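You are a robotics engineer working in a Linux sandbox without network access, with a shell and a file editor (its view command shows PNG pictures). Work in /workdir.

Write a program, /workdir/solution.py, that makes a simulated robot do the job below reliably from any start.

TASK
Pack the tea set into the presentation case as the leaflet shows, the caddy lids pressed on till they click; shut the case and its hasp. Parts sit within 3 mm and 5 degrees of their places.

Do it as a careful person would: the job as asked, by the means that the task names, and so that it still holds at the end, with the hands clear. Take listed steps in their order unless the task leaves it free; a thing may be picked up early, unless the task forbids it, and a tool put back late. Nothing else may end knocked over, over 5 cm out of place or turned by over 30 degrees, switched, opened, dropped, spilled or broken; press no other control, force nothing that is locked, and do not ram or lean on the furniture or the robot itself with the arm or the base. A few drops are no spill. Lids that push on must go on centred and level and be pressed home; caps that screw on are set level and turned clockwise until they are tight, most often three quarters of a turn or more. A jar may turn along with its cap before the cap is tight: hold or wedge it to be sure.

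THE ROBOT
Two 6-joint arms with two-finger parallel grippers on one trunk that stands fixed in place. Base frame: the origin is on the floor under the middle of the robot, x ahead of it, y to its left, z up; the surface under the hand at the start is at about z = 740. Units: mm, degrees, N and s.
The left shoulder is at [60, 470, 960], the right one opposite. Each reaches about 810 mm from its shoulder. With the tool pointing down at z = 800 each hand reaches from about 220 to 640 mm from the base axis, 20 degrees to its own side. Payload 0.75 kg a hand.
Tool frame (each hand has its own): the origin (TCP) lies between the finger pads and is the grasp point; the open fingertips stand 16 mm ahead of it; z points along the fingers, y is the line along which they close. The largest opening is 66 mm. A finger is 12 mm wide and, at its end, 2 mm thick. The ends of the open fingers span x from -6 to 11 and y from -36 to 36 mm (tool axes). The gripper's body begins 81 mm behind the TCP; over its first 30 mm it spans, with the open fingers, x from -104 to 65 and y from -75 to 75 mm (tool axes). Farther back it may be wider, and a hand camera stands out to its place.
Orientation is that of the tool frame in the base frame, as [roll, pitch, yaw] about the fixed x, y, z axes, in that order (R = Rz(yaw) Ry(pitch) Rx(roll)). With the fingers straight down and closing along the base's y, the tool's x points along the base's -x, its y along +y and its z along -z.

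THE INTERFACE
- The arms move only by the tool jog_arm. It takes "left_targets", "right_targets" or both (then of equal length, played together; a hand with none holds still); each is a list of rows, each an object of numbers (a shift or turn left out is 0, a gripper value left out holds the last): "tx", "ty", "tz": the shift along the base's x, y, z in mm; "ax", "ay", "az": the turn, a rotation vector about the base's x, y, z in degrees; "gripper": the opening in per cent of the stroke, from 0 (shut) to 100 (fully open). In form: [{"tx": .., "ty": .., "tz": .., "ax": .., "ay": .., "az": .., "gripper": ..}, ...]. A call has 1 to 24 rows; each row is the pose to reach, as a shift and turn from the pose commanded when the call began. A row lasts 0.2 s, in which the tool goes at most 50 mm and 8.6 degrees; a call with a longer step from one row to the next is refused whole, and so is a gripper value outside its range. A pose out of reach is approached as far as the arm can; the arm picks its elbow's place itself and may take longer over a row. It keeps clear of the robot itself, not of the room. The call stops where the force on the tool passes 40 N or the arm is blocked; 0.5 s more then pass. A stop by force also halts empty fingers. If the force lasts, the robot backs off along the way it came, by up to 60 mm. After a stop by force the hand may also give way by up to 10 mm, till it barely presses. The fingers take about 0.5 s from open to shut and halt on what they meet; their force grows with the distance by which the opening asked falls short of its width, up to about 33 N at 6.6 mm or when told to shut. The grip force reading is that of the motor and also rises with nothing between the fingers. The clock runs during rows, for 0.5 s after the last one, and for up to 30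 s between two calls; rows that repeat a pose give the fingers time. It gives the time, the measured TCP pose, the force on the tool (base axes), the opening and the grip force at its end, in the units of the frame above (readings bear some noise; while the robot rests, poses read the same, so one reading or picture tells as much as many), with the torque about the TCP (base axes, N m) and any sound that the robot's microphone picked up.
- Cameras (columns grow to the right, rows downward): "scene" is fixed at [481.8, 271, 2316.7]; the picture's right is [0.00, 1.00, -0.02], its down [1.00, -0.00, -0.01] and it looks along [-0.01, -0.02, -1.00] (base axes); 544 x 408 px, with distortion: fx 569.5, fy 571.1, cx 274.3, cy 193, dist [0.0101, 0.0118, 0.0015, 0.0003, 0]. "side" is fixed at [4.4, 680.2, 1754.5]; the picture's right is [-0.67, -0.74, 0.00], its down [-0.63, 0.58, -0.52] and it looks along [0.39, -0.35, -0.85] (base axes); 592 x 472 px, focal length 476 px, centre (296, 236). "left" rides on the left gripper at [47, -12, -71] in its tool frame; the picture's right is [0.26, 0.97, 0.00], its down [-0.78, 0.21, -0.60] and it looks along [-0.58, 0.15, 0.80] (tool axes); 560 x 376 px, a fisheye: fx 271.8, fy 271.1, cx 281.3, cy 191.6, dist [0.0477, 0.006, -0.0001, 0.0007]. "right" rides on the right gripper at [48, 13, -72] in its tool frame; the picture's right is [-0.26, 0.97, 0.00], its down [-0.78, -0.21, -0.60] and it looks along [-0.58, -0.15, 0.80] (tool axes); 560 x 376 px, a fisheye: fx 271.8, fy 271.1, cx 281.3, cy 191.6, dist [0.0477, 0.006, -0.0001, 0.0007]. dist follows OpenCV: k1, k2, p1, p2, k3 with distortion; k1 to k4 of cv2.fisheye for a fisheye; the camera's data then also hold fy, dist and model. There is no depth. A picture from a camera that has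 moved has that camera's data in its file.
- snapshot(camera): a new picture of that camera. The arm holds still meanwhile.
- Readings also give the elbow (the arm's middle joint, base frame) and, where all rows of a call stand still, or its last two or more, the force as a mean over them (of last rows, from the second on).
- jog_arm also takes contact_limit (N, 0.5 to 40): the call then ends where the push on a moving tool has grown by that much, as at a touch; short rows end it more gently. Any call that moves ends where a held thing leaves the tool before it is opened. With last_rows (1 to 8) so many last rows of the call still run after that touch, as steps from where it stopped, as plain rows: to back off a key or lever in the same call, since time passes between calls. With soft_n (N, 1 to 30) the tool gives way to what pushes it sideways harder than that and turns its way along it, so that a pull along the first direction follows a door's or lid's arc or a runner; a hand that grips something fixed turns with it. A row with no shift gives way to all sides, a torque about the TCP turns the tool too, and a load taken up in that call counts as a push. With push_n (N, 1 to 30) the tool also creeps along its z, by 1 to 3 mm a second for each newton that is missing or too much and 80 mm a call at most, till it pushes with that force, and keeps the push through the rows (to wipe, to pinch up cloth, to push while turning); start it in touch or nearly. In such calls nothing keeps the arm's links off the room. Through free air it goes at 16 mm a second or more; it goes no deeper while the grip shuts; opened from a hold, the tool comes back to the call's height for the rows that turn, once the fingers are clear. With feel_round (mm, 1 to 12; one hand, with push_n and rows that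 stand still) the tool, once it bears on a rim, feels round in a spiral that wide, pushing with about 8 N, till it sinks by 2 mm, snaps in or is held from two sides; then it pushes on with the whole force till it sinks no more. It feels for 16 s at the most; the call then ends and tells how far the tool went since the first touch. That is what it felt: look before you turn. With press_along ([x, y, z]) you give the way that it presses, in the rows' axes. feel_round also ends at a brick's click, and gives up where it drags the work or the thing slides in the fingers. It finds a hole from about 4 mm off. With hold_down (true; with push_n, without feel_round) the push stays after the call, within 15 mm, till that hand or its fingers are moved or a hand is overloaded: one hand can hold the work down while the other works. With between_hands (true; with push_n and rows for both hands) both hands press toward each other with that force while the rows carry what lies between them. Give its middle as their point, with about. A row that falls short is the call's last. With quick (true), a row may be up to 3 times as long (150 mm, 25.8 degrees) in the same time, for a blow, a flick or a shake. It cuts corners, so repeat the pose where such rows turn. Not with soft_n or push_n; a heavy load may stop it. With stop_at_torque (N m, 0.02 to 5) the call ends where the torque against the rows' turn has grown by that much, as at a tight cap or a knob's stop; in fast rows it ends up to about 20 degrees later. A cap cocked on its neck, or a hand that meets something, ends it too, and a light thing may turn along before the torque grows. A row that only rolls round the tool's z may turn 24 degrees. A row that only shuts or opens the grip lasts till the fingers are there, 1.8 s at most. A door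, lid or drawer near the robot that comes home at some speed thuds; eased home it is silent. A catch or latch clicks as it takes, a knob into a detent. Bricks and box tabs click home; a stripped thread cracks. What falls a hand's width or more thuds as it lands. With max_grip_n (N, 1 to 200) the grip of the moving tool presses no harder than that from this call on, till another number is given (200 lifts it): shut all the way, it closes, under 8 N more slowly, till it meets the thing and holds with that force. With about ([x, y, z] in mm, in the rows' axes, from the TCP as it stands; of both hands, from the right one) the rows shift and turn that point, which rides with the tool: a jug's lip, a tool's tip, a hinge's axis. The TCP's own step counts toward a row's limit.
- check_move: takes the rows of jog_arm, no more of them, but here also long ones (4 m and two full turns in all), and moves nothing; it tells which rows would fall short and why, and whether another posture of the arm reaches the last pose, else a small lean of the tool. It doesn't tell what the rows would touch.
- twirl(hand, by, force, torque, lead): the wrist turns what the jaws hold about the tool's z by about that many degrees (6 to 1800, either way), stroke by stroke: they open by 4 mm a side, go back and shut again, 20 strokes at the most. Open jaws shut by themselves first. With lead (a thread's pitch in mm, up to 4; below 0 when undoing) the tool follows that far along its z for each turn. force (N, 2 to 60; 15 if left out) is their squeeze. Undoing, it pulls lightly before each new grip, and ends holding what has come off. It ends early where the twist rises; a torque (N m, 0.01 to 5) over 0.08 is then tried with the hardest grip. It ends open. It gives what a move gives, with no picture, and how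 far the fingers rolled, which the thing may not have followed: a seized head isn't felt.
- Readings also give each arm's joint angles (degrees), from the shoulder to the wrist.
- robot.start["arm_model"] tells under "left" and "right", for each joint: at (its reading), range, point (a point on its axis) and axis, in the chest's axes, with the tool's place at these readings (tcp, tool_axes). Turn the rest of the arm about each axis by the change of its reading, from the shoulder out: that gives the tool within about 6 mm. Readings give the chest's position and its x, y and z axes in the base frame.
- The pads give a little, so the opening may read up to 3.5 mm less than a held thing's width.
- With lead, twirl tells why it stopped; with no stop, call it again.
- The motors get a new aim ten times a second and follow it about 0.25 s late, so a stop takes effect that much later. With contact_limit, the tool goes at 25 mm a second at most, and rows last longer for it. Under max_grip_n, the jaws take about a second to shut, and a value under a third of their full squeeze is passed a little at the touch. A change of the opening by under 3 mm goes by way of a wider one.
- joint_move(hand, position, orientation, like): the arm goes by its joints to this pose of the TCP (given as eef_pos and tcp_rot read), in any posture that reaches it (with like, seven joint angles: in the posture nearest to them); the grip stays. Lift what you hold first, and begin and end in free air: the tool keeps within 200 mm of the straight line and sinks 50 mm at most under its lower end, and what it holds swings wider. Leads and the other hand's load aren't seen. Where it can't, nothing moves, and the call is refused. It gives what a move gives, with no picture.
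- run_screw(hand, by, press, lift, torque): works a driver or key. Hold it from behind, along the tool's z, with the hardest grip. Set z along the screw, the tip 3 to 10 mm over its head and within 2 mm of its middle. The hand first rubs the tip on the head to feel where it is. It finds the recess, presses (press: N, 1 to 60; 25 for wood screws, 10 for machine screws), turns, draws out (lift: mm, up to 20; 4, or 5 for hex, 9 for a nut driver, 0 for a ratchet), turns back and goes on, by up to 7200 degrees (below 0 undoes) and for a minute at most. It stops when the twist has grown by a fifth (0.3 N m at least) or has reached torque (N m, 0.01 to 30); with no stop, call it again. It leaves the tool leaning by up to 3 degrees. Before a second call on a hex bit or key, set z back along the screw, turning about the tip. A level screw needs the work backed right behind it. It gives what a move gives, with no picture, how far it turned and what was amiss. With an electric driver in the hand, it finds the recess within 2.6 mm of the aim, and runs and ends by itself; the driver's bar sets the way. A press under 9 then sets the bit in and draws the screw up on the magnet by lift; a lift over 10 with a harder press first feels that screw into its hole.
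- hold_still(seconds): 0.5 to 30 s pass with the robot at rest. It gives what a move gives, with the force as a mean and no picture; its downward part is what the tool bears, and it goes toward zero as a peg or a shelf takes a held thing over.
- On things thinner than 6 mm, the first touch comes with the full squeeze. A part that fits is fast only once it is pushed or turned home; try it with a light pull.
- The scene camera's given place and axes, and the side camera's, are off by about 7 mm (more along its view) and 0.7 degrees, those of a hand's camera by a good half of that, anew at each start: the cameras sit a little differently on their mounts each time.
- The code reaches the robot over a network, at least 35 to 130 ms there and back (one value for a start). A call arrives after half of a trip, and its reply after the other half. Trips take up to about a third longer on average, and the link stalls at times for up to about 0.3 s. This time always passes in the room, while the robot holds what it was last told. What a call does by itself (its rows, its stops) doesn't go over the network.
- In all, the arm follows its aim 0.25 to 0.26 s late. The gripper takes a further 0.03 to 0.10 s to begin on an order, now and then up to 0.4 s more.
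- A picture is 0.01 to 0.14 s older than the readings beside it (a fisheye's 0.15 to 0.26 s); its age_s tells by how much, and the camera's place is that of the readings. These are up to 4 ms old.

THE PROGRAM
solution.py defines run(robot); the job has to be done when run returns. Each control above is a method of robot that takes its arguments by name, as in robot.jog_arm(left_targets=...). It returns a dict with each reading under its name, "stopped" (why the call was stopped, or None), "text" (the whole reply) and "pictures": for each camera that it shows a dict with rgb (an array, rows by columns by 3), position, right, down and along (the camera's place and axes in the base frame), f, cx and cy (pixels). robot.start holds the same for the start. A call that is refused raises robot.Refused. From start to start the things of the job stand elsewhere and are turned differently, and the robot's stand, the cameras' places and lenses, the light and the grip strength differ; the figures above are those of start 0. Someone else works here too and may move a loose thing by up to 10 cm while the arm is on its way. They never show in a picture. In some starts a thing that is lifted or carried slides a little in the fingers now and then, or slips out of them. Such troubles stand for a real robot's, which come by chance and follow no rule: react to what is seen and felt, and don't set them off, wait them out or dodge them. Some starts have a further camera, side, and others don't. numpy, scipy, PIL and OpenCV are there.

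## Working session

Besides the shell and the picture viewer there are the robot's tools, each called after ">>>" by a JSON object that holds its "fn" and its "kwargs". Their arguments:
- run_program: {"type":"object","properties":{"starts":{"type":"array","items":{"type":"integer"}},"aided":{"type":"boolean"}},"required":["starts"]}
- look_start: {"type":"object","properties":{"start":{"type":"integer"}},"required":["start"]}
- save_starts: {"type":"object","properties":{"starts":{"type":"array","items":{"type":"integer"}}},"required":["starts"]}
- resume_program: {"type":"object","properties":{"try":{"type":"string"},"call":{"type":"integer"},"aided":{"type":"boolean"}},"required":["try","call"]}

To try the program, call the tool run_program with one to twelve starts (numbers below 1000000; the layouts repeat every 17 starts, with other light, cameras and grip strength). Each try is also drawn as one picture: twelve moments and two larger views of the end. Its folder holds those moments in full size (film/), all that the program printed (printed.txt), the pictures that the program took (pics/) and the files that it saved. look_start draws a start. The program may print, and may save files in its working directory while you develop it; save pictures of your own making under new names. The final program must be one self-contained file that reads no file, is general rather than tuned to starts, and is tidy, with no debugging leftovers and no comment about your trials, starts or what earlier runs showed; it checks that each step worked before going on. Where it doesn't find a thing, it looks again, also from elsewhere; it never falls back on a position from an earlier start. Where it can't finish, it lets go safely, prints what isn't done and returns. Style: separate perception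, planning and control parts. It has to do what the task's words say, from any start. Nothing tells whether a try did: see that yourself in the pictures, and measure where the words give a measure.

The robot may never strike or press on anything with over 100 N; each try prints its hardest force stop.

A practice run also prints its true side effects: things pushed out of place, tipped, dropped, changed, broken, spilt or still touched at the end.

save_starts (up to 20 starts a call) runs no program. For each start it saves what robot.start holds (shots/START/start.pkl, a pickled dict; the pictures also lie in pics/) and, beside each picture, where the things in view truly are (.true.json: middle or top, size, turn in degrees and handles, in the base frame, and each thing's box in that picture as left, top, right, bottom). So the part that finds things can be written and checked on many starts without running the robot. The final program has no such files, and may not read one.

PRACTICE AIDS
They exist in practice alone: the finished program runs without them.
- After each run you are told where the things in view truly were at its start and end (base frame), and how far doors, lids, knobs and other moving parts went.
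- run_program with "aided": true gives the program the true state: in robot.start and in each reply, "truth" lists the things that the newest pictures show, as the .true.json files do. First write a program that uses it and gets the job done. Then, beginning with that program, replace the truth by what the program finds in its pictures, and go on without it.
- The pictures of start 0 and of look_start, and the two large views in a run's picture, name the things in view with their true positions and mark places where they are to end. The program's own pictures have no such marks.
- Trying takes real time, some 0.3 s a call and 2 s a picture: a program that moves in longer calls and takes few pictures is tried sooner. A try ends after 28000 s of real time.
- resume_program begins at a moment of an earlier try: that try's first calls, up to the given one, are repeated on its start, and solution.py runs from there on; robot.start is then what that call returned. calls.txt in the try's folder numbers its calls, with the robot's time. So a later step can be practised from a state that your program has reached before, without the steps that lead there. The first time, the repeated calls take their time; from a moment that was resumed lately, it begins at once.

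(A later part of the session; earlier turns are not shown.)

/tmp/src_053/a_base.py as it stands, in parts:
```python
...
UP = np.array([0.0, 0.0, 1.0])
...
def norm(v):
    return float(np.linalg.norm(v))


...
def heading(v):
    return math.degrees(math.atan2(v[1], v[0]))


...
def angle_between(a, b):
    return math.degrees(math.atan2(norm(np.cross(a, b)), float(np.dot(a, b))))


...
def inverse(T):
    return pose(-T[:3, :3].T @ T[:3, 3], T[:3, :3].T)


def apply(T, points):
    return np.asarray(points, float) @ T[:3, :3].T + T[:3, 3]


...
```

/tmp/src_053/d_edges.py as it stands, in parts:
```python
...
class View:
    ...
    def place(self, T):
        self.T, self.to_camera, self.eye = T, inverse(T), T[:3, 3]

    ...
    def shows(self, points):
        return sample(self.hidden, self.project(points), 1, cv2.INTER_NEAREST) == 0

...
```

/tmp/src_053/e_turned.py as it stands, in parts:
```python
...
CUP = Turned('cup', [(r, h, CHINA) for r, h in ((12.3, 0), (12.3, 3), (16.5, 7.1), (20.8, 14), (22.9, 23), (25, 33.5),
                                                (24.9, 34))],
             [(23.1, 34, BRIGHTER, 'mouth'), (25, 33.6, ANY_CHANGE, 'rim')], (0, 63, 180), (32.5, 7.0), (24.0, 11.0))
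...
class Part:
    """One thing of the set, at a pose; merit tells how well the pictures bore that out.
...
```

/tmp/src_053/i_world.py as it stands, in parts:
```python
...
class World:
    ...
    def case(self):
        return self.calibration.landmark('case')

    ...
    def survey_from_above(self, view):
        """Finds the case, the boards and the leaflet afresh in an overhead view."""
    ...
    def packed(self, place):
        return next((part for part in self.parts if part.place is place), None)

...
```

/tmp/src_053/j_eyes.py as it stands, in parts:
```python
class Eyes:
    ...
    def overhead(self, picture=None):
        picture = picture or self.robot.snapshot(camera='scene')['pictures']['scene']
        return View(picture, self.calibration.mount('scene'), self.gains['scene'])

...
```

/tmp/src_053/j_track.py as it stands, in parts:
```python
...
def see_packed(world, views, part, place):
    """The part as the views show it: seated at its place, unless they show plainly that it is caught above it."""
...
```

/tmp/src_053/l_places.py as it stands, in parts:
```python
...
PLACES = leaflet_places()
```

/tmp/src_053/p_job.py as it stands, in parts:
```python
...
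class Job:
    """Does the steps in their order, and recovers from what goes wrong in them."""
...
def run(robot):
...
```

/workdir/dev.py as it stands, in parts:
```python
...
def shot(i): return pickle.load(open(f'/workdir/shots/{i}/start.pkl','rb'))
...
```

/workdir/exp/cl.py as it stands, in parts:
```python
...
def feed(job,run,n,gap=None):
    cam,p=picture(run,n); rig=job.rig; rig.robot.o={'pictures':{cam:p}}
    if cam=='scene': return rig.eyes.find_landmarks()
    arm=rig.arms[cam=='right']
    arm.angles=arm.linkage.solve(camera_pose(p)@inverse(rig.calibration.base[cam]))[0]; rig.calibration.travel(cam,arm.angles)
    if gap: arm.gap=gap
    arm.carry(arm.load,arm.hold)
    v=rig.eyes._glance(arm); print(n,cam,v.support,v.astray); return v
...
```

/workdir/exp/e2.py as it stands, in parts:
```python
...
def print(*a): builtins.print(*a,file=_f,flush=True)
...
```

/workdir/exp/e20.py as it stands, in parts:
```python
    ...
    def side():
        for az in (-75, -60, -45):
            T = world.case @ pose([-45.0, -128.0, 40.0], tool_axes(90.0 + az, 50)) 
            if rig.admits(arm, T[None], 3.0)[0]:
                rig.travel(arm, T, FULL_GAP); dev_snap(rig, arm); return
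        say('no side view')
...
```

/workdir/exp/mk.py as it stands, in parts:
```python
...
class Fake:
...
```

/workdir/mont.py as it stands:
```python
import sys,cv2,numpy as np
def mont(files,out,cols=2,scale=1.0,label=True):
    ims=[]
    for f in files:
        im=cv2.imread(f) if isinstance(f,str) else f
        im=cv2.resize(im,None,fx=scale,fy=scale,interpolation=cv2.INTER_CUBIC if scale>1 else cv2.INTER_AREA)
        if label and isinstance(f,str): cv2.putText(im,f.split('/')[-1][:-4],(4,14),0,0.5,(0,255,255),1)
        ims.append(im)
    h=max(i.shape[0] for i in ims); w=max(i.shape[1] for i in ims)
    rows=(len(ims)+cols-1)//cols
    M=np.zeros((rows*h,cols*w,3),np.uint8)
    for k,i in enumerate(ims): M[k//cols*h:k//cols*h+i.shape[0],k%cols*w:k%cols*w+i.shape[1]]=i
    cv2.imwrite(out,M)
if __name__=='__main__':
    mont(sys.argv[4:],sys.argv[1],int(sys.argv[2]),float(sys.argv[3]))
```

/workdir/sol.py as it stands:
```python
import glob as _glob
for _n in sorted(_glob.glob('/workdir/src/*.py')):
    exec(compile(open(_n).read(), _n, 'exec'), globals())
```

```bash
cd /workdir && cat src/j_eyes.py; ls runs | tr '\n' ' '; for r in 040 043 045; do ./py exp/to.py $r 2>&1 | tail -30; done
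```

```text
class Eyes:
    """Takes pictures, and places their cameras by the edges of the case and the boards."""

    def __init__(self, robot, world):
        self.robot, self.world, self.calibration = robot, world, world.calibration
        pictures = robot.start['pictures']
        self.gains = {camera: white_balance(pictures[camera]) for camera in ('scene',) + SIDES}
        self.blank = {side: self._seat(side, pictures[side], robot.start[side + '_finger_gap']) for side in SIDES}

    def _seat(self, side, picture, gap):
        """Finds the camera's place on the hand; gives a view that knows how far each pixel is from being hidden."""
        calibration = self.calibration
        view = View(picture, calibration.mount(side))
        calibration.seat_camera(side, camera_seat(view, gap))
        fingers = lambda eye: finger_outline(gap), lambda x: small_poses(0 * x[..., :6]), view.hidden
        calibration.observe(view, lambda x: calibration.mount(side, x), [fingers], (2, 2))
        free = np.pad(1 - (view.hidden | finger_mask(view, pose(), FULL_GAP)), 1)
        view.inset = cv2.distanceTransform(free, cv2.DIST_L2, 3)[1:-1, 1:-1]
        return view

    def _place(self, name):
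        return lambda x: self.calibration.landmark(name, x)

    def _shapes(self, names, hidden):
        return [(lambda eye, name=name: self.world.landmark_outline(name, eye), self._place(name), hidden)
                for name in names]

    def _covered(self, view, margin):
        covered = np.zeros_like(view.hidden)
        for points in self.world.covers():
            paint_hull(covered, view, points)
        return grown(covered, margin) | view.hidden

    def overhead(self, picture=None):
        picture = picture or self.robot.snapshot(camera='scene')['pictures']['scene']
        return View(picture, self.calibration.mount('scene'), self.gains['scene'])

    def find_landmarks(self):
        """Finds the case and the boards afresh from above; gives the view."""
        view = self.overhead()
        if not self.world.survey_from_above(view):
            raise Trouble('the case or a board is not in sight')
        before = self.world.landmarks()
        self.calibration.observe(view, lambda x: self.calibration.mount('scene', x),
                                 self._shapes(before, self._covered(view, 1)), (4, 3, 2, 2))
        self.world.follow(before)
        self.world.update_leaflet(view)
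        return view

    def look(self, arm):
        """A view from the arm's camera. A picture of a swaying hand belies its readings, so a misfit is retaken."""
        view = self._glance(arm)
        if 'case' in view.astray:
            arm.take(self.robot.hold_still(seconds=0.6))
            view = self._glance(arm)
        return view

    def _glance(self, arm):
        """One view, which also tells how the part in the hand sits there."""
        calibration, side = self.calibration, arm.side
        picture = self.robot.snapshot(camera=side)['pictures'][side]
        arm.angles = arm.linkage.solve(camera_pose(picture) @ inverse(calibration.base[side]))[0]
        view = View(picture, arm.pose @ calibration.mount(side), self.gains[side])
        view.side, view.angles = side, arm.angles
        view.hidden |= finger_mask(view, arm.pose, arm.gap)
        gilded = np.zeros_like(view.hidden)
        paint_hull(gilded, view, self.world.case_hulls()[0])
        view.labels[(gilded > 0) & (view.labels == BOARD)] = GREY
        if arm.load:
            seen = see_in_hand(view, arm.pose, arm.load, arm.hold)
            arm.load.merit = seen.merit
            arm.carry(arm.load, inverse(arm.pose) @ seen.T)
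        self.register(view)
        arm.carry(arm.load, arm.hold)
        return view

    def register(self, view):
        """Places a new view; where it bears out a landmark poorly, it tries whether the landmarks have been nudged."""
        calibration, before, prior = self.calibration, self.world.landmarks(), self.calibration.state()
        merit = self.locate(view)
        if any(agreeing < 0.78 * visible - 2 for agreeing, visible in view.support.values()):
            least = -np.inf if view.astray else merit + 5.0
            calibration.restore(prior)
            for name in view.support:
                calibration.loosen(name, (5.0, 5.0, 1.7))
            if self.locate(view) < least:
                calibration.restore(prior)
                self.locate(view)
        self.world.follow(before)

    def locate(self, view):
        """Places a hand's view by the landmarks and learns from it, unless they are not where they should be.

        Afterwards view.astray names the landmarks that were not, and view.anchor is the case's pose.
        """
        calibration, world = self.calibration, self.world

        def camera(x):
            return calibration.tool(view.side, view.angles, x) @ calibration.mount(view.side, x)

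        view.place(camera(calibration.x))
        covered = self._covered(view, 4)
        names, doubt = [], 0.0
        for name, T in world.landmarks().items():
            points = apply(T, world.landmark_outline(name, apply(inverse(T), view.eye)).point)
            points = points[sample(covered, view.project(points), 1, cv2.INTER_NEAREST) == 0]
            if len(points) >= 6:
                names.append(name)
                doubt = max(doubt, calibration.doubt(view, camera, self._place(name), points[::4]))
        guesses = [None] if names else []
        if doubt > 12.0:
            guesses += [calibration.explain_turn(camera, view.T[:3, :3] @ rotvec)
                        for rotvec in rough_turns(view, world)]
        reaches = [reach for reach in (20, 14, 10, 7) if reach < 3 * doubt] + [5, 3, 2, 2]
        before, fits = calibration.state(), []
        for guess in guesses:
            counts = calibration.observe(view, camera, self._shapes(names, covered), reaches, guess)
            fits.append((np.sum(counts, 0) @ vec(1.0, -0.62), dict(zip(names, counts)), calibration.state()))
            calibration.restore(before)
            if np.sum(counts, 0) @ vec(1.0, -0.85) > 0.0 and fits[-1][0] > 25.0:
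                break
        merit, view.support, after = max(fits, key=lambda fit: fit[0], default=(0.0, {}, before))
        view.astray = [name for name, (agreeing, visible) in view.support.items()
                       if agreeing < (0.6 if name == 'case' else 0.5) * visible - 8]
        if not view.astray and (doubt < 20.0 or merit > 12.0):
            calibration.restore(after)
        view.place(camera(calibration.x))
        view.anchor = world.case
        height, width = view.hidden.shape
        ground = view.on_level(np.mgrid[1.5:width:4, 1.5:height:4].T, TABLE_Z)
        view.cluttered = grown(cv2.resize(np.uint8(~world.in_work_area(ground)), (width, height)), 3)
        return merit

    def relocate(self, view):
        """Places an earlier view anew, by what has been learnt since."""
        before = self.calibration.state()
        self.calibration.forget_slack(view.side, 0.0)
        self.locate(view)
        self.calibration.restore(before)
        view.place(self.world.case @ inverse(view.anchor) @ view.T)
002_start3 003_start0 004_start10 004_start13 004_start14 004_start3 004_start4 004_start9 005_start0 005_start16 005_start4 005_start5 005_start7 005_start8 006_start12 006_start5 007_start13 007_start14 008_start14 008_start3 009_start3 010_start10 011_start0 011_start16 012_start1 012_start2 012_start3 012_start4 012_start5 012_start6 012_start7 012_start8 013_start10 013_start11 013_start12 013_start13 013_start14 013_start15 013_start9 014_start13 014_start9 015_start13 015_start9 016_start13 016_start9 017_start0 017_start6 017_start7 017_start8 018_start14 019_start6 020_start6 021_start14 021_start6 021_start9 022_start13 022_start14 023_start14 023_start20 023_start3 023_start31 023_start4 023_start9 024_start10 024_start13 024_start20 024_start31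 024_start4 024_start9 025_start0 025_start1 025_start2 025_start3 025_start7 025_start9 026_start1 027_start1 028_start1 029_start1 030_start1 031_start10 031_start13 031_start15 031_start16 031_start4 031_start5 032_start4 033_start4 034_start0 034_start11 034_start12 034_start14 034_start6 034_start8 035_start8 036_start8 037_start8 038_start0 038_start4 038_start41 038_start47 038_start49 038_start6 039_start52 039_start53 039_start55 039_start57 039_start58 039_start66 040_start70 040_start71 040_start72 040_start75 040_start77 040_start84 043_start33 043_start40 043_start45 043_start70 043_start71 043_start84 044_start40 045_start73 045_start78 045_start82 045_start85 045_start86 046_start85 047_start85 048_start100 048_start101 048_start102 048_start103 048_start104 048_start105 048_start106 048_start107 048_start108 048_start109 049_start100 049_start102 049_start104 049_start105 049_start108 050_start108 052_start110 052_start111 052_start112 052_start113 052_start114 052_start115 052_start116 052_start117 052_start118 052_start119 052_start122 052_start125 055_start132 055_start133 055_start135 055_start136 055_start137 055_start138 055_start139 055_start140 055_start141 055_start142 055_start143 055_start144 045_start73 15 teapot turn 1.0 scoop turn None ['sieve 3.1 [-0.9 -3.  -0.7] tilt 0', 'cup 3 2.3 [-1.8  1.4 -0.6] tilt 0']
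045_start78 15 teapot turn 1.0 scoop turn None []
045_start82 15 teapot turn -1.0 scoop turn None ['infuser 2.5 [ 2.5  0.3 -0. ] tilt 0']
045_start86 15 teapot turn 0.0 scoop turn None ['saucer 2 2.5 [1.5 2.  0.3] tilt 0', 'cup 1 2.5 [ 1.4  2.1 -0.6] tilt 0']
teapot       4 mean [-0.7 -0.1  0.2] sd [0.7 1.  0. ] max 1.6
pitcher      4 mean [-0.1  0.4  0.2] sd [0.7 1.4 0. ] max 2.1
infuser      4 mean [ 0.6  0.3 -0. ] sd [1.2 0.3 0. ] max 2.5
sieve        4 mean [ 0.2  0.1 -0.7] sd [1.  1.8 0. ] max 3.1
teapot lid   4 mean [ 0.6 -0.1  0. ] sd [0.5 0.6 0. ] max 1.5
red caddy    4 mean [0.7 0.8 0.2] sd [0.9 1.3 0. ] max 2.0
green caddy  4 mean [-0.1  0.6  0.2] sd [0.3 1.3 0. ] max 1.6
saucer 1     4 mean [0.7 1.  0.3] sd [0.7 0.9 0. ] max 2.1
saucer 2     4 mean [-0.   0.8  0.3] sd [1.  1.2 0. ] max 2.5
saucer 3     4 mean [-0.   0.2  0.3] sd [0.8 1.1 0. ] max 1.7
saucer 4     4 mean [0.  0.5 0.3] sd [0.9 1.  0. ] max 2.0
cup 1        4 mean [ 0.9  0.7 -0.6] sd [0.5 1.  0. ] max 2.5
cup 2        4 mean [-0.3  0.1 -0.6] sd [0.4 1.2 0. ] max 2.1
cup 3        4 mean [-0.   0.7 -0.6] sd [1.2 0.6 0. ] max 2.3
cup 4        4 mean [-0.5  1.  -0.6] sd [0.7 0.8 0. ] max 2.0
```

```bash
cd /workdir && ls runs/055_start136 && sed -n 640,760p runs/055_start136/calls.txt | cut -c1-150; ls shots | tr '\n' ' '; cat exp/ck.py; cat exp/rec.py exp/wrap.py exp/e13.py; df -h /workdir | tail -1
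```

```text
calls.txt
film
film.png
pics
printed.txt
solution.py
640 1175.1 s jog_arm
641 1175.2 s snapshot
642 1180.7 s jog_arm
643 1186.1 s jog_arm
644 1186.2 s snapshot
645 1187.8 s jog_arm
646 1187.9 s snapshot
647 1189.4 s jog_arm
648 1190.4 s jog_arm
649 1192.2 s jog_arm
650 1193.7 s jog_arm
651 1198.9 s jog_arm
652 1199.0 s snapshot
653 1200.5 s jog_arm
654 1200.7 s snapshot
655 1202.0 s jog_arm
656 1203.2 s jog_arm
657 1204.4 s jog_arm
658 1207.6 s jog_arm
659 1209.4 s jog_arm
660 1211.5 s jog_arm
661 1211.6 s snapshot
662 1213.8 s jog_arm
663 1213.9 s snapshot
664 1216.5 s jog_arm
665 1216.5 s snapshot
666 1219.4 s jog_arm
667 1219.5 s snapshot
668 1223.7 s jog_arm
669 1223.8 s snapshot
670 1227.9 s jog_arm
671 1228.0 s snapshot
672 1233.9 s jog_arm
673 1236.9 s jog_arm
674 1237.0 s snapshot
675 1238.7 s jog_arm
676 1238.8 s snapshot
677 1240.5 s jog_arm
678 1241.5 s jog_arm
679 1243.2 s jog_arm
680 1245.0 s jog_arm
681 1246.0 s jog_arm
682 1248.0 s jog_arm
683 1252.9 s jog_arm
684 1253.0 s snapshot
685 1258.5 s jog_arm
686 1259.6 s jog_arm
687 1259.7 s snapshot
688 1265.8 s jog_arm
689 1269.6 s jog_arm
690 1269.7 s snapshot
691 1271.2 s jog_arm
692 1271.3 s snapshot
693 1273.1 s jog_arm
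694 1274.2 s jog_arm
695 1275.8 s jog_arm
696 1278.0 s jog_arm
697 1279.0 s jog_arm
698 1281.0 s jog_arm
699 1286.6 s jog_arm
700 1288.6 s jog_arm
701 1288.7 s snapshot
702 1292.6 s jog_arm
703 1292.7 s snapshot
704 1298.8 s jog_arm
705 1298.9 s snapshot
706 1300.8 s jog_arm
707 1302.4 s jog_arm
708 1304.1 s jog_arm
709 1305.3 s jog_arm
710 1306.5 s jog_arm
711 1307.6 s jog_arm
712 1309.2 s jog_arm
713 1310.8 s jog_arm
714 1312.4 s jog_arm
715 1314.1 s jog_arm
716 1315.7 s jog_arm
717 1317.3 s jog_arm
718 1322.5 s jog_arm
719 1324.0 s jog_arm
720 1325.8 s jog_arm
721 1330.0 s jog_arm
722 1330.1 s snapshot
723 1334.9 s jog_arm
724 1335.1 s snapshot
725 1338.8 s jog_arm
726 1344.3 s jog_arm
727 1346.7 s jog_arm
728 1348.5 s jog_arm
729 1352.4 s jog_arm
730 1352.5 s snapshot
731 1353.9 s jog_arm
732 1354.0 s snapshot
733 1357.8 s jog_arm
734 1363.2 s jog_arm
735 1365.7 s jog_arm
736 1367.5 s jog_arm
737 1371.3 s jog_arm
738 1371.4 s snapshot
739 1375.2 s jog_arm
0 1 10 101 11 116 118 119 12 122 125 13 132 133 135 136 138 14 15 16 17 18 19 2 21 22 23 24 25 26 27 28 29 3 30 32 33 34 35 36 37 38 39 4 40 42 43 44 45 46 48 5 50 51 54 56 59 6 60 61 62 64 65 67 7 8 9 "job, views = at(RUN, checkpoint, upto): the job at a checkpoint, with the later calls' readings and looks taken in"
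from mk import *
import sol, gzip
sol.say=lambda *a:None
np.set_printoptions(precision=1,suppress=True,linewidth=200)
class L(pickle.Unpickler):
    def persistent_load(s,k):
        if k[0]=='robot': return s.robot
        if k[0]=='g': return getattr(sol,k[1])
        return next(x for x in (TEA_SET if k[0]=='s' else PLACES) if x.name==k[1])
def job_at(run,n,robot=None):
    l=L(gzip.open(f'/workdir/runs/{run}/ck{n}.pkl','rb')); l.robot=robot or Fake(None); job=l.load()
    for p in job.world.parts: p.refused=getattr(p,'refused',False); p.grip=getattr(p,'grip',Part(p.shape,p.T).grip)
    return job
def at(run,n,upto,base=0):
    robot=Fake(None); job=job_at(run,n,robot); rig=job.rig; views=[]; top=None
    it=(c for c in calls_of(run,False) if c[0]!='note'); next(it)
    for i,(name,k,o) in enumerate(it,1+base):
        if i<=n: continue
        if i>upto: break
        if name=='snapshot': o['pictures']={c:dict(p,rgb=cv2.imdecode(np.frombuffer(p['rgb'],np.uint8),1)) for c,p in o['pictures'].items()}
        robot.o=o
        if name=='jog_arm': rig.arms['right_targets' in k].take(o)
        elif name=='hold_still': pass
        elif k['camera']=='scene': top=rig.eyes.find_landmarks()
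        elif k['camera'] in SIDES: v=rig.eyes._glance(rig.arms[k['camera']=='right']); v.n=i; v.truth=o.get('truth'); views.append(v)
    for v in views: rig.eyes.relocate(v)
    return job,views,top

# ---------------- development wrapper (not part of the final program)
import pickle as _pickle
np.set_printoptions(suppress=True, precision=1, linewidth=200)
_LOGF = open('log.txt', 'w')
def say(*a):
    print(*a, file=_LOGF, flush=True)
class Recorder:
    def __init__(s, robot):
        s._r = robot; s.start = robot.start; s.Refused = robot.Refused; s.n = 0; s.last = robot.start
        s._f = open('calls.pkl', 'wb'); s._put('start', {}, robot.start)
    def _put(s, name, kw, o):
        o = dict(o)
        if o.get('pictures'):
            o['pictures'] = {c: dict(p, rgb=cv2.imencode('.png', np.asarray(p['rgb'])[..., :3], [cv2.IMWRITE_PNG_COMPRESSION, 1])[1].tobytes()) for c, p in o['pictures'].items()}
        _pickle.dump((name, kw, o), s._f); s._f.flush()
    def __getattr__(s, name):
        f = getattr(s._r, name)
        def call(**kw):
            o = f(**kw); s.n += 1; s._put(name, kw, o); s.last = o if 'time_s' in o else s.last
            extra = {k: v for k, v in o.items() if not k.startswith(('left_', 'right_', 'chest')) and k not in ('text', 'pictures', 'truth', 'time_s', 'stops so far') and 'allow a turn' not in k and not k.startswith('stopped in') and v}
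            if extra: say('   call', s.n, name, extra)
            return o
        return call
    def note(s, kind, **k):
        _pickle.dump(('note', dict(k, kind=kind, n=s.n), {}), s._f); s._f.flush()

class _Saver(_pickle.Pickler):
    def persistent_id(s, o):
        if isinstance(o, Recorder): return ('robot',)
        if isinstance(o, type) and globals().get(o.__name__) is o and o.__module__ == Recorder.__module__: return ('g', o.__name__)
        if isinstance(o, (Turned, Scoop)): return ('s', o.name)
        if isinstance(o, Place): return ('p', o.name)
class _Loader(_pickle.Unpickler):
    def persistent_load(s, k):
        if k[0] == 'robot': return s.robot
        if k[0] == 'g': return globals()[k[1]]
        return next(x for x in (TEA_SET if k[0] == 's' else PLACES) if x.name == k[1])
_DEV = {}
def checkpoint(job, label=''):
    robot = _DEV['robot']; n = robot.n + _DEV.get('base', 0)
    say('== checkpoint', n, label, 't', robot.last['time_s'], 'cpu %.0f' % time.process_time())
    import gzip
    for v in job.rig.eyes.blank.values(): v.image = v.raw = v.labels = None; v.inset = np.round(v.inset)
    with gzip.open('ck%d.pkl' % n, 'wb', 1) as f: _Saver(f, 4).dump(job)
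def load_checkpoint(path, robot):
    import gzip
    L = _Loader(gzip.open(path, 'rb')); L.robot = robot
    return L.load()
def dev_begin(robot):
    "gives the recorder and the resumed job, if any"
    import os, re
    robot = _DEV['robot'] = Recorder(robot); job = None
    if robot.start['time_s'] > 0:
        run, n = open('/workdir/resume.txt').read().split()
        _DEV['base'] = int(n); job = load_checkpoint('/workdir/runs/%s/ck%s.pkl' % (run, n), robot)
        for p in job.world.parts: p.grip = getattr(p, 'grip', Part(p.shape, p.T).grip)
    return robot, job
def dev_view(kind, view, seen, was):
    robot = _DEV['robot']; d = difference(seen.T, was.T)
    say('   %s #%d %s merit %.2f d %s tilt %.1f' % (kind, robot.n, seen.shape.name, seen.merit, d, seen.tilt), {k[0]: '%d/%d' % tuple(v) for k, v in view.support.items()}, view.astray or '')
    robot.note('view', what=kind, shape=seen.shape.name, T=seen.T, was=was.T, cam=view.T, merit=seen.merit, hidden=np.packbits(view.hidden))
def dev_note(kind, view, world):
    robot = _DEV['robot']
    say('   %s #%d' % (kind, robot.n), {k[0]: '%d/%d' % tuple(v) for k, v in getattr(view, 'support', {}).items()}, getattr(view, 'astray', '') or '')
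    robot.note('lidview', what=kind, cam=view.T, case=world.case, lid=world.lid_angle, hidden=np.packbits(view.hidden))
def dev_snap(rig, arm):
    side = arm.side
    picture = rig.robot.snapshot(camera=side)['pictures'][side]
    dev_note('snap', View(picture, arm.pose @ rig.calibration.mount(side)), rig.world)
    if 'side' in _DEV.get('cams', ()): rig.robot.snapshot(camera='side')
def dev_trouble(e):
    import traceback
    say('!! trouble:', e, '' if isinstance(e, Trouble) else traceback.format_exc())
    _DEV['troubles'] = _DEV.get('troubles', 0) + 1
    if _DEV['troubles'] > _DEV.get('most', 7): raise SystemError('too many troubles')

_stock = Rig.take_stock
def take_stock(self):
    _DEV['stock'] = _DEV.get('stock', 0) + 1
    if _DEV['stock'] > 7: raise SystemError('too many surveys')
    _stock(self)
Rig.take_stock = take_stock
def run(robot):
    robot, job = dev_begin(robot)
    job = job or Job(robot)
    job.rig.vain_eyes = getattr(job.rig, 'vain_eyes', [])
    try:
        job.work()
        print('DONE')
    except Trouble as e:
        print('FAILED', e); checkpoint(job, 'giving up'); _DEV['stock'] = 0
        job.give_up(e)
    except SystemError as e:
        print('FAILED', e)
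    checkpoint(job, 'end')
    print('calls', robot.n, 'cpu %.0f' % time.process_time(), 'case', job.world.case[:2, 3], heading(job.world.case[:3, 0]), 'missing', [s.name for s in job.world.missing()])
/dev/vda        252G  6.4G   75G   8% /
```

```bash
cd /workdir && cat src/d_edges.py | sed -n 60,209p; grep -n "def best_rest" -A28 src/j_find.py; grep -n "def case_outline" -A40 src/e_shapes.py
```

```text
def strength(step, change):
    """How much of the expected change a step in colour has; where any change will do, tint counts most."""
    unsigned = np.sqrt(np.maximum(3.0 * np.sum(step ** 2, -1) - 8.0 * step.mean(-1) ** 2, 0.0))
    return np.where(change.any(-1), np.sum(step * change, -1), unsigned)


def sample(image, pixels, border=0, method=cv2.INTER_LINEAR):
    shape = pixels.shape[:-1]
    flat = np.ascontiguousarray(pixels, np.float32).reshape(-1, 2)
    rows = -(-len(flat) // 1024) or 1
    padded = np.zeros((rows * 1024, 2), np.float32)
    padded[:len(flat)] = flat
    out = cv2.remap(image, padded.reshape(rows, 1024, 2), None, method, borderValue=(border,) * 4)
    return out.reshape((rows * 1024,) + image.shape[2:])[:len(flat)].reshape(shape + image.shape[2:])


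class View:
    """A picture with its lens and the camera's pose.

    It marks the pixels that the robot's own fingers hide, and those that have the room's clutter behind them.
    """

    def __init__(self, picture, T=None, gains=(1.0, 1.0, 1.0)):
        self.lens = Lens(picture)
        self.raw = np.asarray(picture['rgb'])[..., :3]
        self.hidden, self.cluttered = np.zeros((2,) + self.raw.shape[:2], np.uint8)
        if self.lens.fisheye:
            black = (cv2.blur(self.raw.max(2), (3, 3)) < 4).astype(np.uint8)
            rows, columns = np.indices(black.shape)
            black[np.hypot(columns - self.lens.c[0], rows - self.lens.c[1]) < 0.5 * self.lens.width] = 0
            self.hidden = cv2.dilate(black, np.ones((13, 13), np.uint8))
        self.place(camera_pose(picture) if T is None else T)
        self.image = cv2.GaussianBlur(self.raw.astype(np.float32), (0, 0), 0.6) * np.float32(gains)
        self.labels = materials(self.image)

    def place(self, T):
        self.T, self.to_camera, self.eye = T, inverse(T), T[:3, 3]

    def project(self, points):
        return self.lens.project(apply(self.to_camera, points))

    def rays(self, pixels):
        return self.lens.rays(pixels) @ self.T[:3, :3].T

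    def on_level(self, pixels, height):
        d = self.rays(pixels)
        return self.eye + d * ((height - self.eye[2]) / np.minimum(d[..., 2], -1e-3))[..., None]

    def shows(self, points):
        return sample(self.hidden, self.project(points), 1, cv2.INTER_NEAREST) == 0

    def scale_at(self, point):
        """Pixels per millimetre."""
        return self.lens.f[0] / max(norm(point - self.eye), 1.0)

    def trace(self, edges):
        """Pixels of the edge samples and their outward normals in the picture."""
        p = edges.point
        uv, along, out = self.project(np.stack([p, p + 0.1 * edges.tangent, p + 0.1 * edges.outward]))
        t = unit(along - uv)
        n = np.c_[-t[:, 1], t[:, 0]]
        return uv, n * np.where(np.sum((out - uv) * n, 1) < 0, -1.0, 1.0)[:, None]

    def holds(self, pixels, inside):
        """Whether the pixels show one of the materials whose bits are set."""
        return (inside >> sample(self.labels, pixels, DARK, cv2.INTER_NEAREST)) & 1

    def lenient(self, edges, pixels):
        """Whether an edge counts at the pixels without its materials: in close views, and against clutter."""
        return (self.scale_at(edges.point.mean(0)) > CLOSE) | (sample(self.cluttered, pixels, 0, cv2.INTER_NEAREST) > 0)

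    def match(self, edges, reach, hidden):
        """Finds the best step in colour within reach (pixels) of each sample, across the edge."""
        uv, n = self.trace(edges)
        visible = sample(hidden, uv, 1, cv2.INTER_NEAREST) == 0
        edges, uv, n = edges[visible], uv[visible], n[visible]
        t = np.c_[n[:, 1], -n[:, 0]]
        step = 0.5 if reach < 4 else 1.0
        s = np.arange(-math.ceil(reach / step) - 2, math.ceil(reach / step) + 3) * step
        line = uv[:, None] + n[:, None] * s[:, None]
        profile = sample(self.image, line + t[:, None] * vec(-0.8, 0.8)[:, None, None, None]).mean(0)
        slope = (profile[:, 2:] - profile[:, :-2]) / (2 * step)
        d = strength(slope, edges.change[:, None])
        line, s, middle = line[:, 2:-2], s[2:-2], d[:, 1:-1]
        peak = (middle >= d[:, 2:]) & (middle > d[:, :-2]) & (middle > 2.0)
        peak &= sample(hidden, line, 1, cv2.INTER_NEAREST) == 0
        merit = peak * np.sqrt(np.abs(middle)) * np.exp(-0.7 * (s / reach) ** 2)
        if edges.inside.any():
            within, beyond = self.holds(line + n[:, None] * vec(-2.2, 2.6)[:, None, None, None], edges.inside[:, None])
            bounds = ((within | (edges.inside >= MIRROR)[:, None]) > beyond) | (edges.inside == 0)[:, None]
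            merit *= np.where(bounds, 1.0, 0.5 * self.lenient(edges, uv)[:, None])
        i, k = np.arange(len(uv)), merit.argmax(1)
        bend = np.minimum(d[i, k] - 2 * d[i, k + 1] + d[i, k + 2], -1e-6)
        offset = s[k] + step * np.clip(0.5 * (d[i, k] - d[i, k + 2]) / bend, -0.5, 0.5)
        return Matches(visible, uv + n * offset[:, None], n, merit[i, k] > 0)


class Matches:
    """Which samples of some edges are visible, and for these, where the picture has its edge."""

    def __init__(self, visible, pixel, normal, found):
        self.visible, self.pixel, self.normal, self.found = visible, pixel, normal, found

    def misses(self, view, points):
        return np.sum((view.project(points) - self.pixel) * self.normal, -1)

    def normal_equations(self, view, points, pivot, width):
        """Robust least squares for a shift and a turn (radians) about the pivot; also how many samples agree."""
        points = points[self.visible]
        miss = self.misses(view, points + np.vstack([np.zeros(3), 0.05 * np.eye(3)])[:, None])
        slide = (miss[1:] - miss[0]).T / 0.05
        J = np.c_[slide, np.cross(points - pivot, slide)]
        weight = self.found / (1 + (miss[0] / (1.5 * width)) ** 2) ** 2 / (2.0 * width) ** 2
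        leeway = np.maximum(0.9, 0.5 * view.lens.f[0] / np.linalg.norm(points - view.eye, axis=1))
        agreeing = np.sum(self.found * np.exp(-0.5 * (miss[0] / leeway) ** 2))
        return J.T @ (J * weight[:, None]), -J.T @ (weight * miss[0]), agreeing


class Fit:
    """A shape's pose, and how many of its visible edge samples agree with it."""

    def __init__(self, T, agreeing, visible):
        self.T, self.agreeing, self.visible = T, agreeing, visible
        self.support = agreeing / (visible + 6.0)


def spread(*sigmas):
    """Information matrix of independent errors."""
    return np.diag(1.0 / np.square(np.array(sigmas, float)))


def refine(outline, sights, T, prior, reaches, centre=None):
    """Moves a shape's pose T till its edges lie on those in the pictures.

    sights are (view, hidden pixels); outline(eye) gives the edges that show from the eye, in the shape's frame.
    prior is the information on the pose's shift and turn (base axes) from centre, which is T if left out.
    """
    centre = T if centre is None else centre
    units = np.r_[np.ones(3), np.radians(np.ones(3))]
    for reach in reaches:
        width = max(0.45, 0.22 * reach)
        shapes = [outline(apply(inverse(T), view.eye)) for view, _ in sights]
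        found = [view.match(edges.placed(T), reach, hidden) for (view, hidden), edges in zip(sights, shapes)]
        for _ in range(2):
            sums = [matches.normal_equations(view, apply(T, edges.point), T[:3, 3], width)
                    for (view, _), edges, matches in zip(sights, shapes, found)]
            information, pull, agreeing = (sum(terms) for terms in zip(*sums))
            information, pull = information * np.outer(units, units), pull * units
            T = moved(T, np.linalg.solve(information + prior, pull + prior @ difference(centre, T)))
    return Fit(T, agreeing, sum(matches.visible.sum() for matches in found))
209:def best_rest(shape, starts, sights):
210-    """The part that results from the most promising of some (pose, information) to start from."""
211-    def fitted(shape, T, prior):
212-        reaches = (7, 5, 4, 3, 2) if sights[0][0].scale_at(T[:3, 3]) > 1.3 else (4, 3, 2)
213-        T = refine(shape.outline, sights, T, prior, (12, 9, 9, 7, 5) * (prior is CAUGHT) + reaches).T
214-        return Part(shape, T, merit_of(shape, T, sights) + 0.04 * (T[2, 2] > 0.999)), prior
215-
216-    part, prior = max((fitted(shape.core, *start) for start in starts), key=lambda fit: fit[0].merit)
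217-    return fitted(shape, aim_teapot(part.T, sights), prior)[0] if shape is TEAPOT else part
218-
219-
220-def swivelled(part, sights):
221-    """The part; if it lies on its side and fits only fairly, turned about its middle to where it fits best."""
222-    if not (is_lying(part.T) and 0.3 < part.merit < SURE):
223-        return part
224-    shape, shifts, guesses = part.shape, disc(3.0, 1.5), []
225-    for tilt in [part.tilt] + [tilt for tilt in shape.tilts if tilt % 180 and abs(tilt - part.tilt) > 4.0]:
226-        for yaw in range(0, 360, 6):
227-            R = turn_z(yaw) @ turn([0, tilt, 0])
228-            T = pose(part.middle - R @ shape.middle, R)
229-            merits = contrast(shape.core, T, sights[:3], shifts)
230-            guesses.append((merits.max(), shifted(T, shifts[merits.argmax()]), LYING_TILTED))
231-    best = best_rest(shape, [guess[1:] for guess in sorted(guesses, key=lambda guess: -guess[0])[:8]], sights)
232-    return best if best.merit > part.merit + 0.04 else part
233-
234-
235-def grounded(world, part, sights, slant):
236-    """The part; if it stands level but off the ground under its middle, slid along the line of sight to that height."""
237-    def gap(part):
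74:def case_outline(eye, filled):
75-    """The edges of the case's lower half that show from the eye; filled names the wells that hold their parts."""
76-    pieces = []
77-
78-    def line(a, b, outward, change, count):
79-        pieces.append(Edges.line(a, b, outward, change, count))
80-
81-    for axis in (0, 1):
82-        for sign in (1, -1):
83-            n = np.eye(3)[axis] * sign
84-            half = np.eye(3)[1 - axis] * (CASE_INNER[1 - axis] - 6)
85-            inner, outer = n * CASE_INNER[axis], n * CASE_HALF[axis]
86-            lining = inner + UP * (INSERT_TOP if eye @ n < CASE_INNER[axis] else CASE_TOP)
87-            line(lining - half, lining + half, n, -YELLOWER, 24)
88-            if axis == 0 or sign < 0:
89-                outline = outer + UP * (CASE_TOP if eye @ n < CASE_HALF[axis] else 0.0)
90-                line(outline - half, outline + half, n, -BLUER, 24)
91-    for name, (x, y, radius, depth) in WELLS.items():
92-        centre = vec(x, y, INSERT_TOP)
93-        rim = Edges.circle(centre, radius, YELLOWER if name in filled else BRIGHTER, 28)
94-        whole = (np.abs(rim.outward[:, 1]) > 0.35) | (name != 'teapot')
95-        facing = np.sum((eye - rim.point) * rim.outward, 1) < 0
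96-        pieces.append(rim[whole & (~facing if name in filled else facing | (depth > 12))])
97-    y = WELLS['teapot'][1]
98-    for x, inward in zip(TEAPOT_SLOT, (1, -1)):
99-        line(vec(x, y - 5, INSERT_TOP), vec(x, y + 5, INSERT_TOP), vec(-inward, 0, 0), BRIGHTER, 3)
100-        for sign in (1, -1):
101-            a = vec(x + 2 * inward, y + sign * TEAPOT_SLOT_HALF, INSERT_TOP)
102-            line(a, a + vec(20 * inward, 0, 0), vec(0, sign, 0), BRIGHTER, 4)
103-    return Edges.join(pieces)
104-
105-
106-def slab_outline(eye, half_size, height, change):
107-    pieces = []
108-    for axis in (0, 1):
109-        for sign in (1, -1):
110-            n = np.eye(3)[axis] * sign
111-            half = np.eye(3)[1 - axis] * (half_size[1 - axis] - 4)
112-            middle = n * half_size[axis] + UP * (height if eye @ n < half_size[axis] else 0.0)
113-            pieces.append(Edges.line(middle - half, middle + half, n, change, 30))
114-    return Edges.join(pieces)
```

>>> {"fn": "save_starts", "kwargs": {"starts": [137,139,140,141,142,143,144]}}

```text
shots/137: start.pkl, pics/000_scene.true.json, pics/000_right.true.json, pics/000_left.true.json, pics/000_side.true.json
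shots/139: start.pkl, pics/000_scene.true.json, pics/000_right.true.json, pics/000_left.true.json, pics/000_side.true.json
shots/140: start.pkl, pics/000_scene.true.json, pics/000_right.true.json, pics/000_left.true.json, pics/000_side.true.json
shots/141: start.pkl, pics/000_scene.true.json, pics/000_right.true.json, pics/000_left.true.json, pics/000_side.true.json
shots/142: start.pkl, pics/000_scene.true.json, pics/000_right.true.json, pics/000_left.true.json, pics/000_side.true.json
shots/143: start.pkl, pics/000_scene.true.json, pics/000_right.true.json, pics/000_left.true.json, pics/000_side.true.json
shots/144: start.pkl, pics/000_scene.true.json, pics/000_right.true.json, pics/000_left.true.json, pics/000_side.true.json
```

```bash
cd /workdir && cat > exp/cups.py <<'E'
"cups.py RUN: the late views of a clean run, registered, into a pickle"
from cl import *
import io,contextlib
def late(run,count=52):
    s=int(run.split('start')[1]); job=Job(Fake(shot(s))); rig=job.rig; W=job.world
    W.survey_from_above(rig.eyes.overhead(rig.robot.start['pictures']['scene']))
    files=sorted(glob.glob(f'/workdir/runs/{run}/pics/*.png'))
    ns=sorted((int(os.path.basename(f).split('_')[0]),'scene' in f) for f in files)
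    ns=[a for a in ns if a[0]>0]
    cut=ns[-12][0]
    last=max(n for n,sc in ns if sc and n<=ns[-count-12][0])
    first=[n for n,sc in ns if n<last][:22]
    out=[]
    for n in first+[last]+[n for n,_ in ns[-count-12:] if n<=cut+20]:
        with contextlib.redirect_stdout(io.StringIO()):
            try: v=feed(job,run,n,58)
            except Trouble: continue
        if n==last: W.parts=[Part(p.shape,W.case@p.T) for p in PLACES]; [setattr(q,'place',p) for q,p in zip(W.parts,PLACES)]
        if n>last and hasattr(v,'support'): v.n=n; out.append(v)
    for v in out: v.place(W.case@inverse(v.anchor)@v.T); v.anchor=W.case
    return job,out
if __name__=='__main__':
    job,views=late(sys.argv[1]); W=job.world
    for pl in PLACES[13:17]:
        part=W.packed(pl); print(pl.name)
        for v in views:
            if not v.shows(apply(part.T,CUP.body[-18:])).mean()>0.6 or norm(v.eye-part.top)>330: continue
            seen=see_packed(W,[v],part,pl)
            if seen.merit>0.5:
                d=apply(inverse(W.case),seen.middle)-apply(pl.T,CUP.middle); e=apply(inverse(W.case),v.eye)-apply(pl.T,UP*34)
                print('  ',v.n,v.side[0],'slant %2.0f az %4.0f dist %3.0f'%(angle_between(e,UP),heading(e),norm(e)),'merit %.2f'%seen.merit,d,'tilt %.1f'%seen.tilt,np.round(v.support.get('case',0)),v.astray)
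E
(time ./py exp/cups.py 055_start136) > /tmp/a.txt 2>&1 & ./py exp/cups.py 055_start133 > /tmp/b.txt 2>&1; wait; cat /tmp/a.txt /tmp/b.txt
```

```text
cup 1
   547 l slant 25 az -103 dist 104 merit 0.51 [0.5 6.1 0.1] tilt 0.6 [52. 62.] []
   558 l slant 16 az -100 dist 146 merit 0.76 [-0.5  1.3  0.4] tilt 0.2 [67. 71.] []
   590 l slant 34 az  -37 dist 127 merit 0.76 [-0.   1.2  0. ] tilt 0.7 [78. 97.] []
   592 l slant 38 az  -34 dist 119 merit 0.75 [-0.1  1.3 -0.2] tilt 0.5 [75. 89.] []
   598 l slant 29 az  -34 dist 155 merit 0.75 [0.3 1.3 0.2] tilt 0.6 [59. 66.] []
   716 l slant 13 az  175 dist 196 merit 0.71 [-0.8  2.   0.2] tilt 0.3 [69. 81.] []
   718 l slant 30 az  -51 dist 301 merit 0.64 [-0.2  1.6  0.1] tilt 0.2 [ 98. 108.] []
   724 l slant 36 az  -14 dist 178 merit 0.73 [0.2 1.5 0.3] tilt 0.3 [63. 73.] []
   737 l slant 13 az  140 dist 183 merit 0.66 [-0.4  1.9 -0.1] tilt 0.1 [53. 61.] []
   741 l slant 46 az   12 dist 205 merit 0.61 [0.6 2.  0.1] tilt 0.2 [65. 69.] []
   755 l slant 13 az    8 dist 182 merit 0.65 [-0.   1.7  0.2] tilt 0.2 [64. 68.] []
   757 l slant 29 az -178 dist 164 merit 0.69 [-1.   1.7  0.1] tilt 0.3 [55. 57.] []
cup 2
   598 l slant 18 az -105 dist 142 merit 0.80 [1.4 0.4 0.3] tilt 0.2 [59. 66.] []
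   631 l slant 29 az  -39 dist 122 merit 0.71 [ 1.4  0.6 -0.1] tilt 1.0 [53. 76.] []
   633 l slant 33 az  -36 dist 113 merit 0.74 [1.7 0.4 0. ] tilt 1.1 [53. 72.] []
   639 l slant 24 az  -37 dist 154 merit 0.67 [ 1.1  1.  -0.2] tilt 0.4 [55. 66.] []
   705 l slant 40 az -100 dist 103 merit 0.73 [ 1.   0.6 -0.2] tilt 0.5 [42. 78.] []
   707 l slant 45 az -102 dist  92 merit 0.78 [ 1.1  1.  -0.5] tilt 0.4 [37. 70.] []
   714 l slant 31 az -111 dist 130 merit 0.73 [0.9 0.6 0.2] tilt 0.4 [64. 92.] []
   716 l slant 32 az  178 dist 225 merit 0.65 [0.6 0.9 0. ] tilt 0.3 [69. 81.] []
   718 l slant 25 az  -79 dist 286 merit 0.64 [0.9 0.6 0. ] tilt 0.1 [ 98. 108.] []
   720 l slant 33 az  -14 dist 304 merit 0.67 [1.4 0.8 0. ] tilt 0.2 [76. 83.] []
   722 l slant 22 az  174 dist 193 merit 0.69 [0.9 1.1 0.1] tilt 0.4 [65. 70.] []
   727 l slant 46 az  129 dist 192 merit 0.65 [0.7 2.2 0.1] tilt 0.5 [66. 71.] []
   729 l slant 56 az  129 dist 167 merit 0.68 [0.9 1.8 0.2] tilt 0.0 [62. 75.] []
   737 l slant 31 az  166 dist 209 merit 0.71 [0.7 1.  0.1] tilt 0.2 [53. 61.] []
   741 l slant 28 az   23 dist 162 merit 0.71 [1.9 1.2 0.1] tilt 0.3 [65. 69.] []
   744 l slant 46 az  129 dist 192 merit 0.68 [0.8 2.1 0.1] tilt 0.4 [65. 68.] []
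   746 l slant 56 az  129 dist 166 merit 0.65 [1.  1.9 0.1] tilt 0.1 [59. 71.] []
   757 l slant 47 az -179 dist 210 merit 0.58 [0.3 0.9 0.1] tilt 0.0 [55. 57.] []
cup 3
   633 l slant 25 az -123 dist 104 merit 0.70 [ 1.4  3.  14.4] tilt 2.3 [53. 72.] []
   639 l slant 18 az -122 dist 148 merit 0.77 [0.5 0.6 0.1] tilt 0.4 [55. 66.] []
   714 l slant 46 az -148 dist 161 merit 0.59 [-0.   0.5  0.1] tilt 0.2 [64. 92.] []
   716 l slant 45 az  179 dist 272 merit 0.57 [-0.3  0.5  0.2] tilt 0.4 [69. 81.] []
   718 l slant 26 az -114 dist 290 merit 0.62 [0.7 0.5 0.1] tilt 0.2 [ 98. 108.] []
   720 l slant 21 az  -25 dist 272 merit 0.70 [0.9 0.8 0.1] tilt 0.1 [76. 83.] []
   722 l slant 39 az  177 dist 231 merit 0.62 [0.4 1.1 0.1] tilt 0.2 [65. 70.] []
cup 4
   662 r slant 47 az  -54 dist 147 merit 0.71 [-0.7  0.1  0.2] tilt 0.7 [80. 89.] []
   716 l slant 54 az  179 dist 328 merit 0.57 [-2.   0.4 -0.1] tilt 0.7 [69. 81.] []
   718 l slant 34 az -137 dist 311 merit 0.57 [-1.7  0.4 -0. ] tilt 0.5 [ 98. 108.] []
   720 l slant 10 az  -72 dist 258 merit 0.67 [-1.6  0.9  0.1] tilt 0.1 [76. 83.] []
   722 l slant 51 az  178 dist 284 merit 0.63 [-2.1  1.  -0.1] tilt 0.4 [65. 70.] []
   727 l slant 63 az  155 dist 291 merit 0.61 [-0.6  1.3 -0.2] tilt 0.9 [66. 71.] []
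   744 l slant 62 az  155 dist 290 merit 0.60 [-0.8  1.7 -0.2] tilt 1.0 [65. 68.] []

real	0m17.903s
user	0m16.781s
sys	0m0.624s
cup 1
   660 l slant 20 az -152 dist 272 merit 0.73 [ 0.1 -0.5  0.1] tilt 0.1 [ 89. 114.] []
   711 r slant 47 az  -53 dist 229 merit 0.75 [ 0.9 -1.  -0.1] tilt 0.3 [79. 84.] []
   713 r slant 53 az  -13 dist 261 merit 0.69 [ 1.3 -0.3 -0. ] tilt 0.2 [44. 55.] []
   739 r slant 40 az  -78 dist 201 merit 0.77 [ 0.1 -1.4 -0.5] tilt 0.7 [85. 88.] []
   835 r slant 55 az  -22 dist 218 merit 0.51 [ 4.4 -1.7 -0. ] tilt 0.4 [68. 93.] []
   837 r slant 35 az  -33 dist 320 merit 0.74 [ 0.7 -1.2 -0.2] tilt 0.4 [88. 97.] []
   840 l slant 28 az  -71 dist 276 merit 0.70 [ 0.2 -1.   0.1] tilt 0.2 [73. 75.] []
   843 r slant 50 az  -21 dist 301 merit 0.70 [ 0.6 -1.2 -0.2] tilt 0.5 [106. 111.] []
cup 2
   697 r slant 37 az  -56 dist 108 merit 0.61 [ 0.8  6.6 10.1] tilt 5.6 [59. 81.] []
   709 r slant 31 az  -55 dist 149 merit 0.79 [1.2 1.8 0.2] tilt 0.3 [67. 76.] []
   711 r slant 41 az  -79 dist 207 merit 0.80 [ 1.1  1.7 -0.2] tilt 0.5 [79. 84.] []
   713 r slant 42 az  -19 dist 208 merit 0.79 [ 1.8  2.3 -0.1] tilt 0.5 [44. 55.] []
   715 r slant 39 az  -50 dist 153 merit 0.80 [ 1.3  1.9 -0.1] tilt 0.3 [61. 71.] []
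   717 r slant 48 az  -51 dist 111 merit 0.77 [ 1.4  2.1 -0.3] tilt 0.6 [56. 64.] []
   724 r slant 44 az  -52 dist 108 merit 0.52 [0.1 6.5 9.5] tilt 1.5 [61. 74.] []
   735 r slant 40 az  -51 dist 151 merit 0.82 [ 1.2  2.1 -0.3] tilt 0.4 [58. 67.] []
   737 r slant 41 az  -49 dist 209 merit 0.79 [ 1.4  1.9 -0.1] tilt 0.5 [67. 70.] []
   739 r slant 41 az -111 dist 205 merit 0.76 [-0.   1.3 -0.2] tilt 0.6 [85. 88.] []
   741 r slant 40 az  -50 dist 151 merit 0.81 [ 1.3  2.  -0.1] tilt 0.5 [69. 76.] []
   743 r slant 48 az  -52 dist 112 merit 0.79 [ 1.3  2.  -0.2] tilt 0.6 [63. 71.] []
   750 r slant 45 az  -54 dist 108 merit 0.59 [-3.2  6.3  7.4] tilt 0.8 [62. 73.] []
   759 r slant 41 az  -51 dist 153 merit 0.81 [-0.   0.6 -0.2] tilt 0.7 [58. 64.] []
   773 r slant 27 az   13 dist 141 merit 0.69 [-0.4  1.3 -0. ] tilt 0.2 [60. 77.] []
   837 r slant 26 az  -51 dist 291 merit 0.74 [-0.5  0.5 -0.1] tilt 0.3 [88. 97.] []
   840 l slant 27 az -104 dist 274 merit 0.72 [-0.7  0.6  0.1] tilt 0.2 [73. 75.] []
   843 r slant 40 az  -30 dist 253 merit 0.80 [-0.4  0.4  0. ] tilt 0.5 [106. 111.] []
   845 r slant 60 az   14 dist 319 merit 0.62 [0.  1.6 0. ] tilt 0.1 [ 85. 106.] []
cup 3
   775 r slant  9 az  134 dist 112 merit 0.67 [0.7 0.7 0.6] tilt 0.2 [40. 49.] []
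   787 r slant 10 az   67 dist 151 merit 0.80 [0.3 2.  0.1] tilt 0.3 [49. 53.] []
   801 r slant 23 az   14 dist 135 merit 0.77 [0.6 1.5 0.3] tilt 0.3 [63. 84.] []
   803 r slant 31 az   13 dist 136 merit 0.68 [0.4 1.5 0. ] tilt 0.2 [54. 65.] []
   823 r slant 36 az  -77 dist 114 merit 0.77 [ 3.4  1.1 -0.2] tilt 0.8 [41. 84.] ['case']
   825 r slant 40 az  -76 dist 104 merit 0.77 [ 3.5  1.  -0.2] tilt 0.5 [42. 79.] ['left board']
   835 r slant 28 az  -76 dist 143 merit 0.76 [ 3.4  1.  -0. ] tilt 0.8 [68. 93.] []
   837 r slant 21 az  -85 dist 280 merit 0.75 [ 0.   0.8 -0. ] tilt 0.1 [88. 97.] []
   840 l slant 33 az -131 dist 292 merit 0.69 [0.  1.  0.1] tilt 0.1 [73. 75.] []
   843 r slant 28 az  -51 dist 221 merit 0.75 [0.2 0.8 0.1] tilt 0.3 [106. 111.] []
   845 r slant 53 az   19 dist 259 merit 0.68 [1.  1.9 0. ] tilt 0.0 [ 85. 106.] []
cup 4
   803 r slant  8 az  108 dist 117 merit 0.55 [-0.2  0.7  0.5] tilt 0.2 [54. 65.] []
   811 r slant 16 az   56 dist 154 merit 0.63 [-1.1 -0.   0. ] tilt 0.5 [64. 69.] []
   837 r slant 25 az -123 dist 287 merit 0.60 [-0.9 -0.1 -0. ] tilt 0.4 [88. 97.] []
   843 r slant 23 az  -96 dist 211 merit 0.62 [-0.4  0.4 -0.1] tilt 0.7 [106. 111.] []
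   845 r slant 41 az   29 dist 209 merit 0.53 [-0.3 -0.  -0.1] tilt 0.5 [ 85. 106.] []
```

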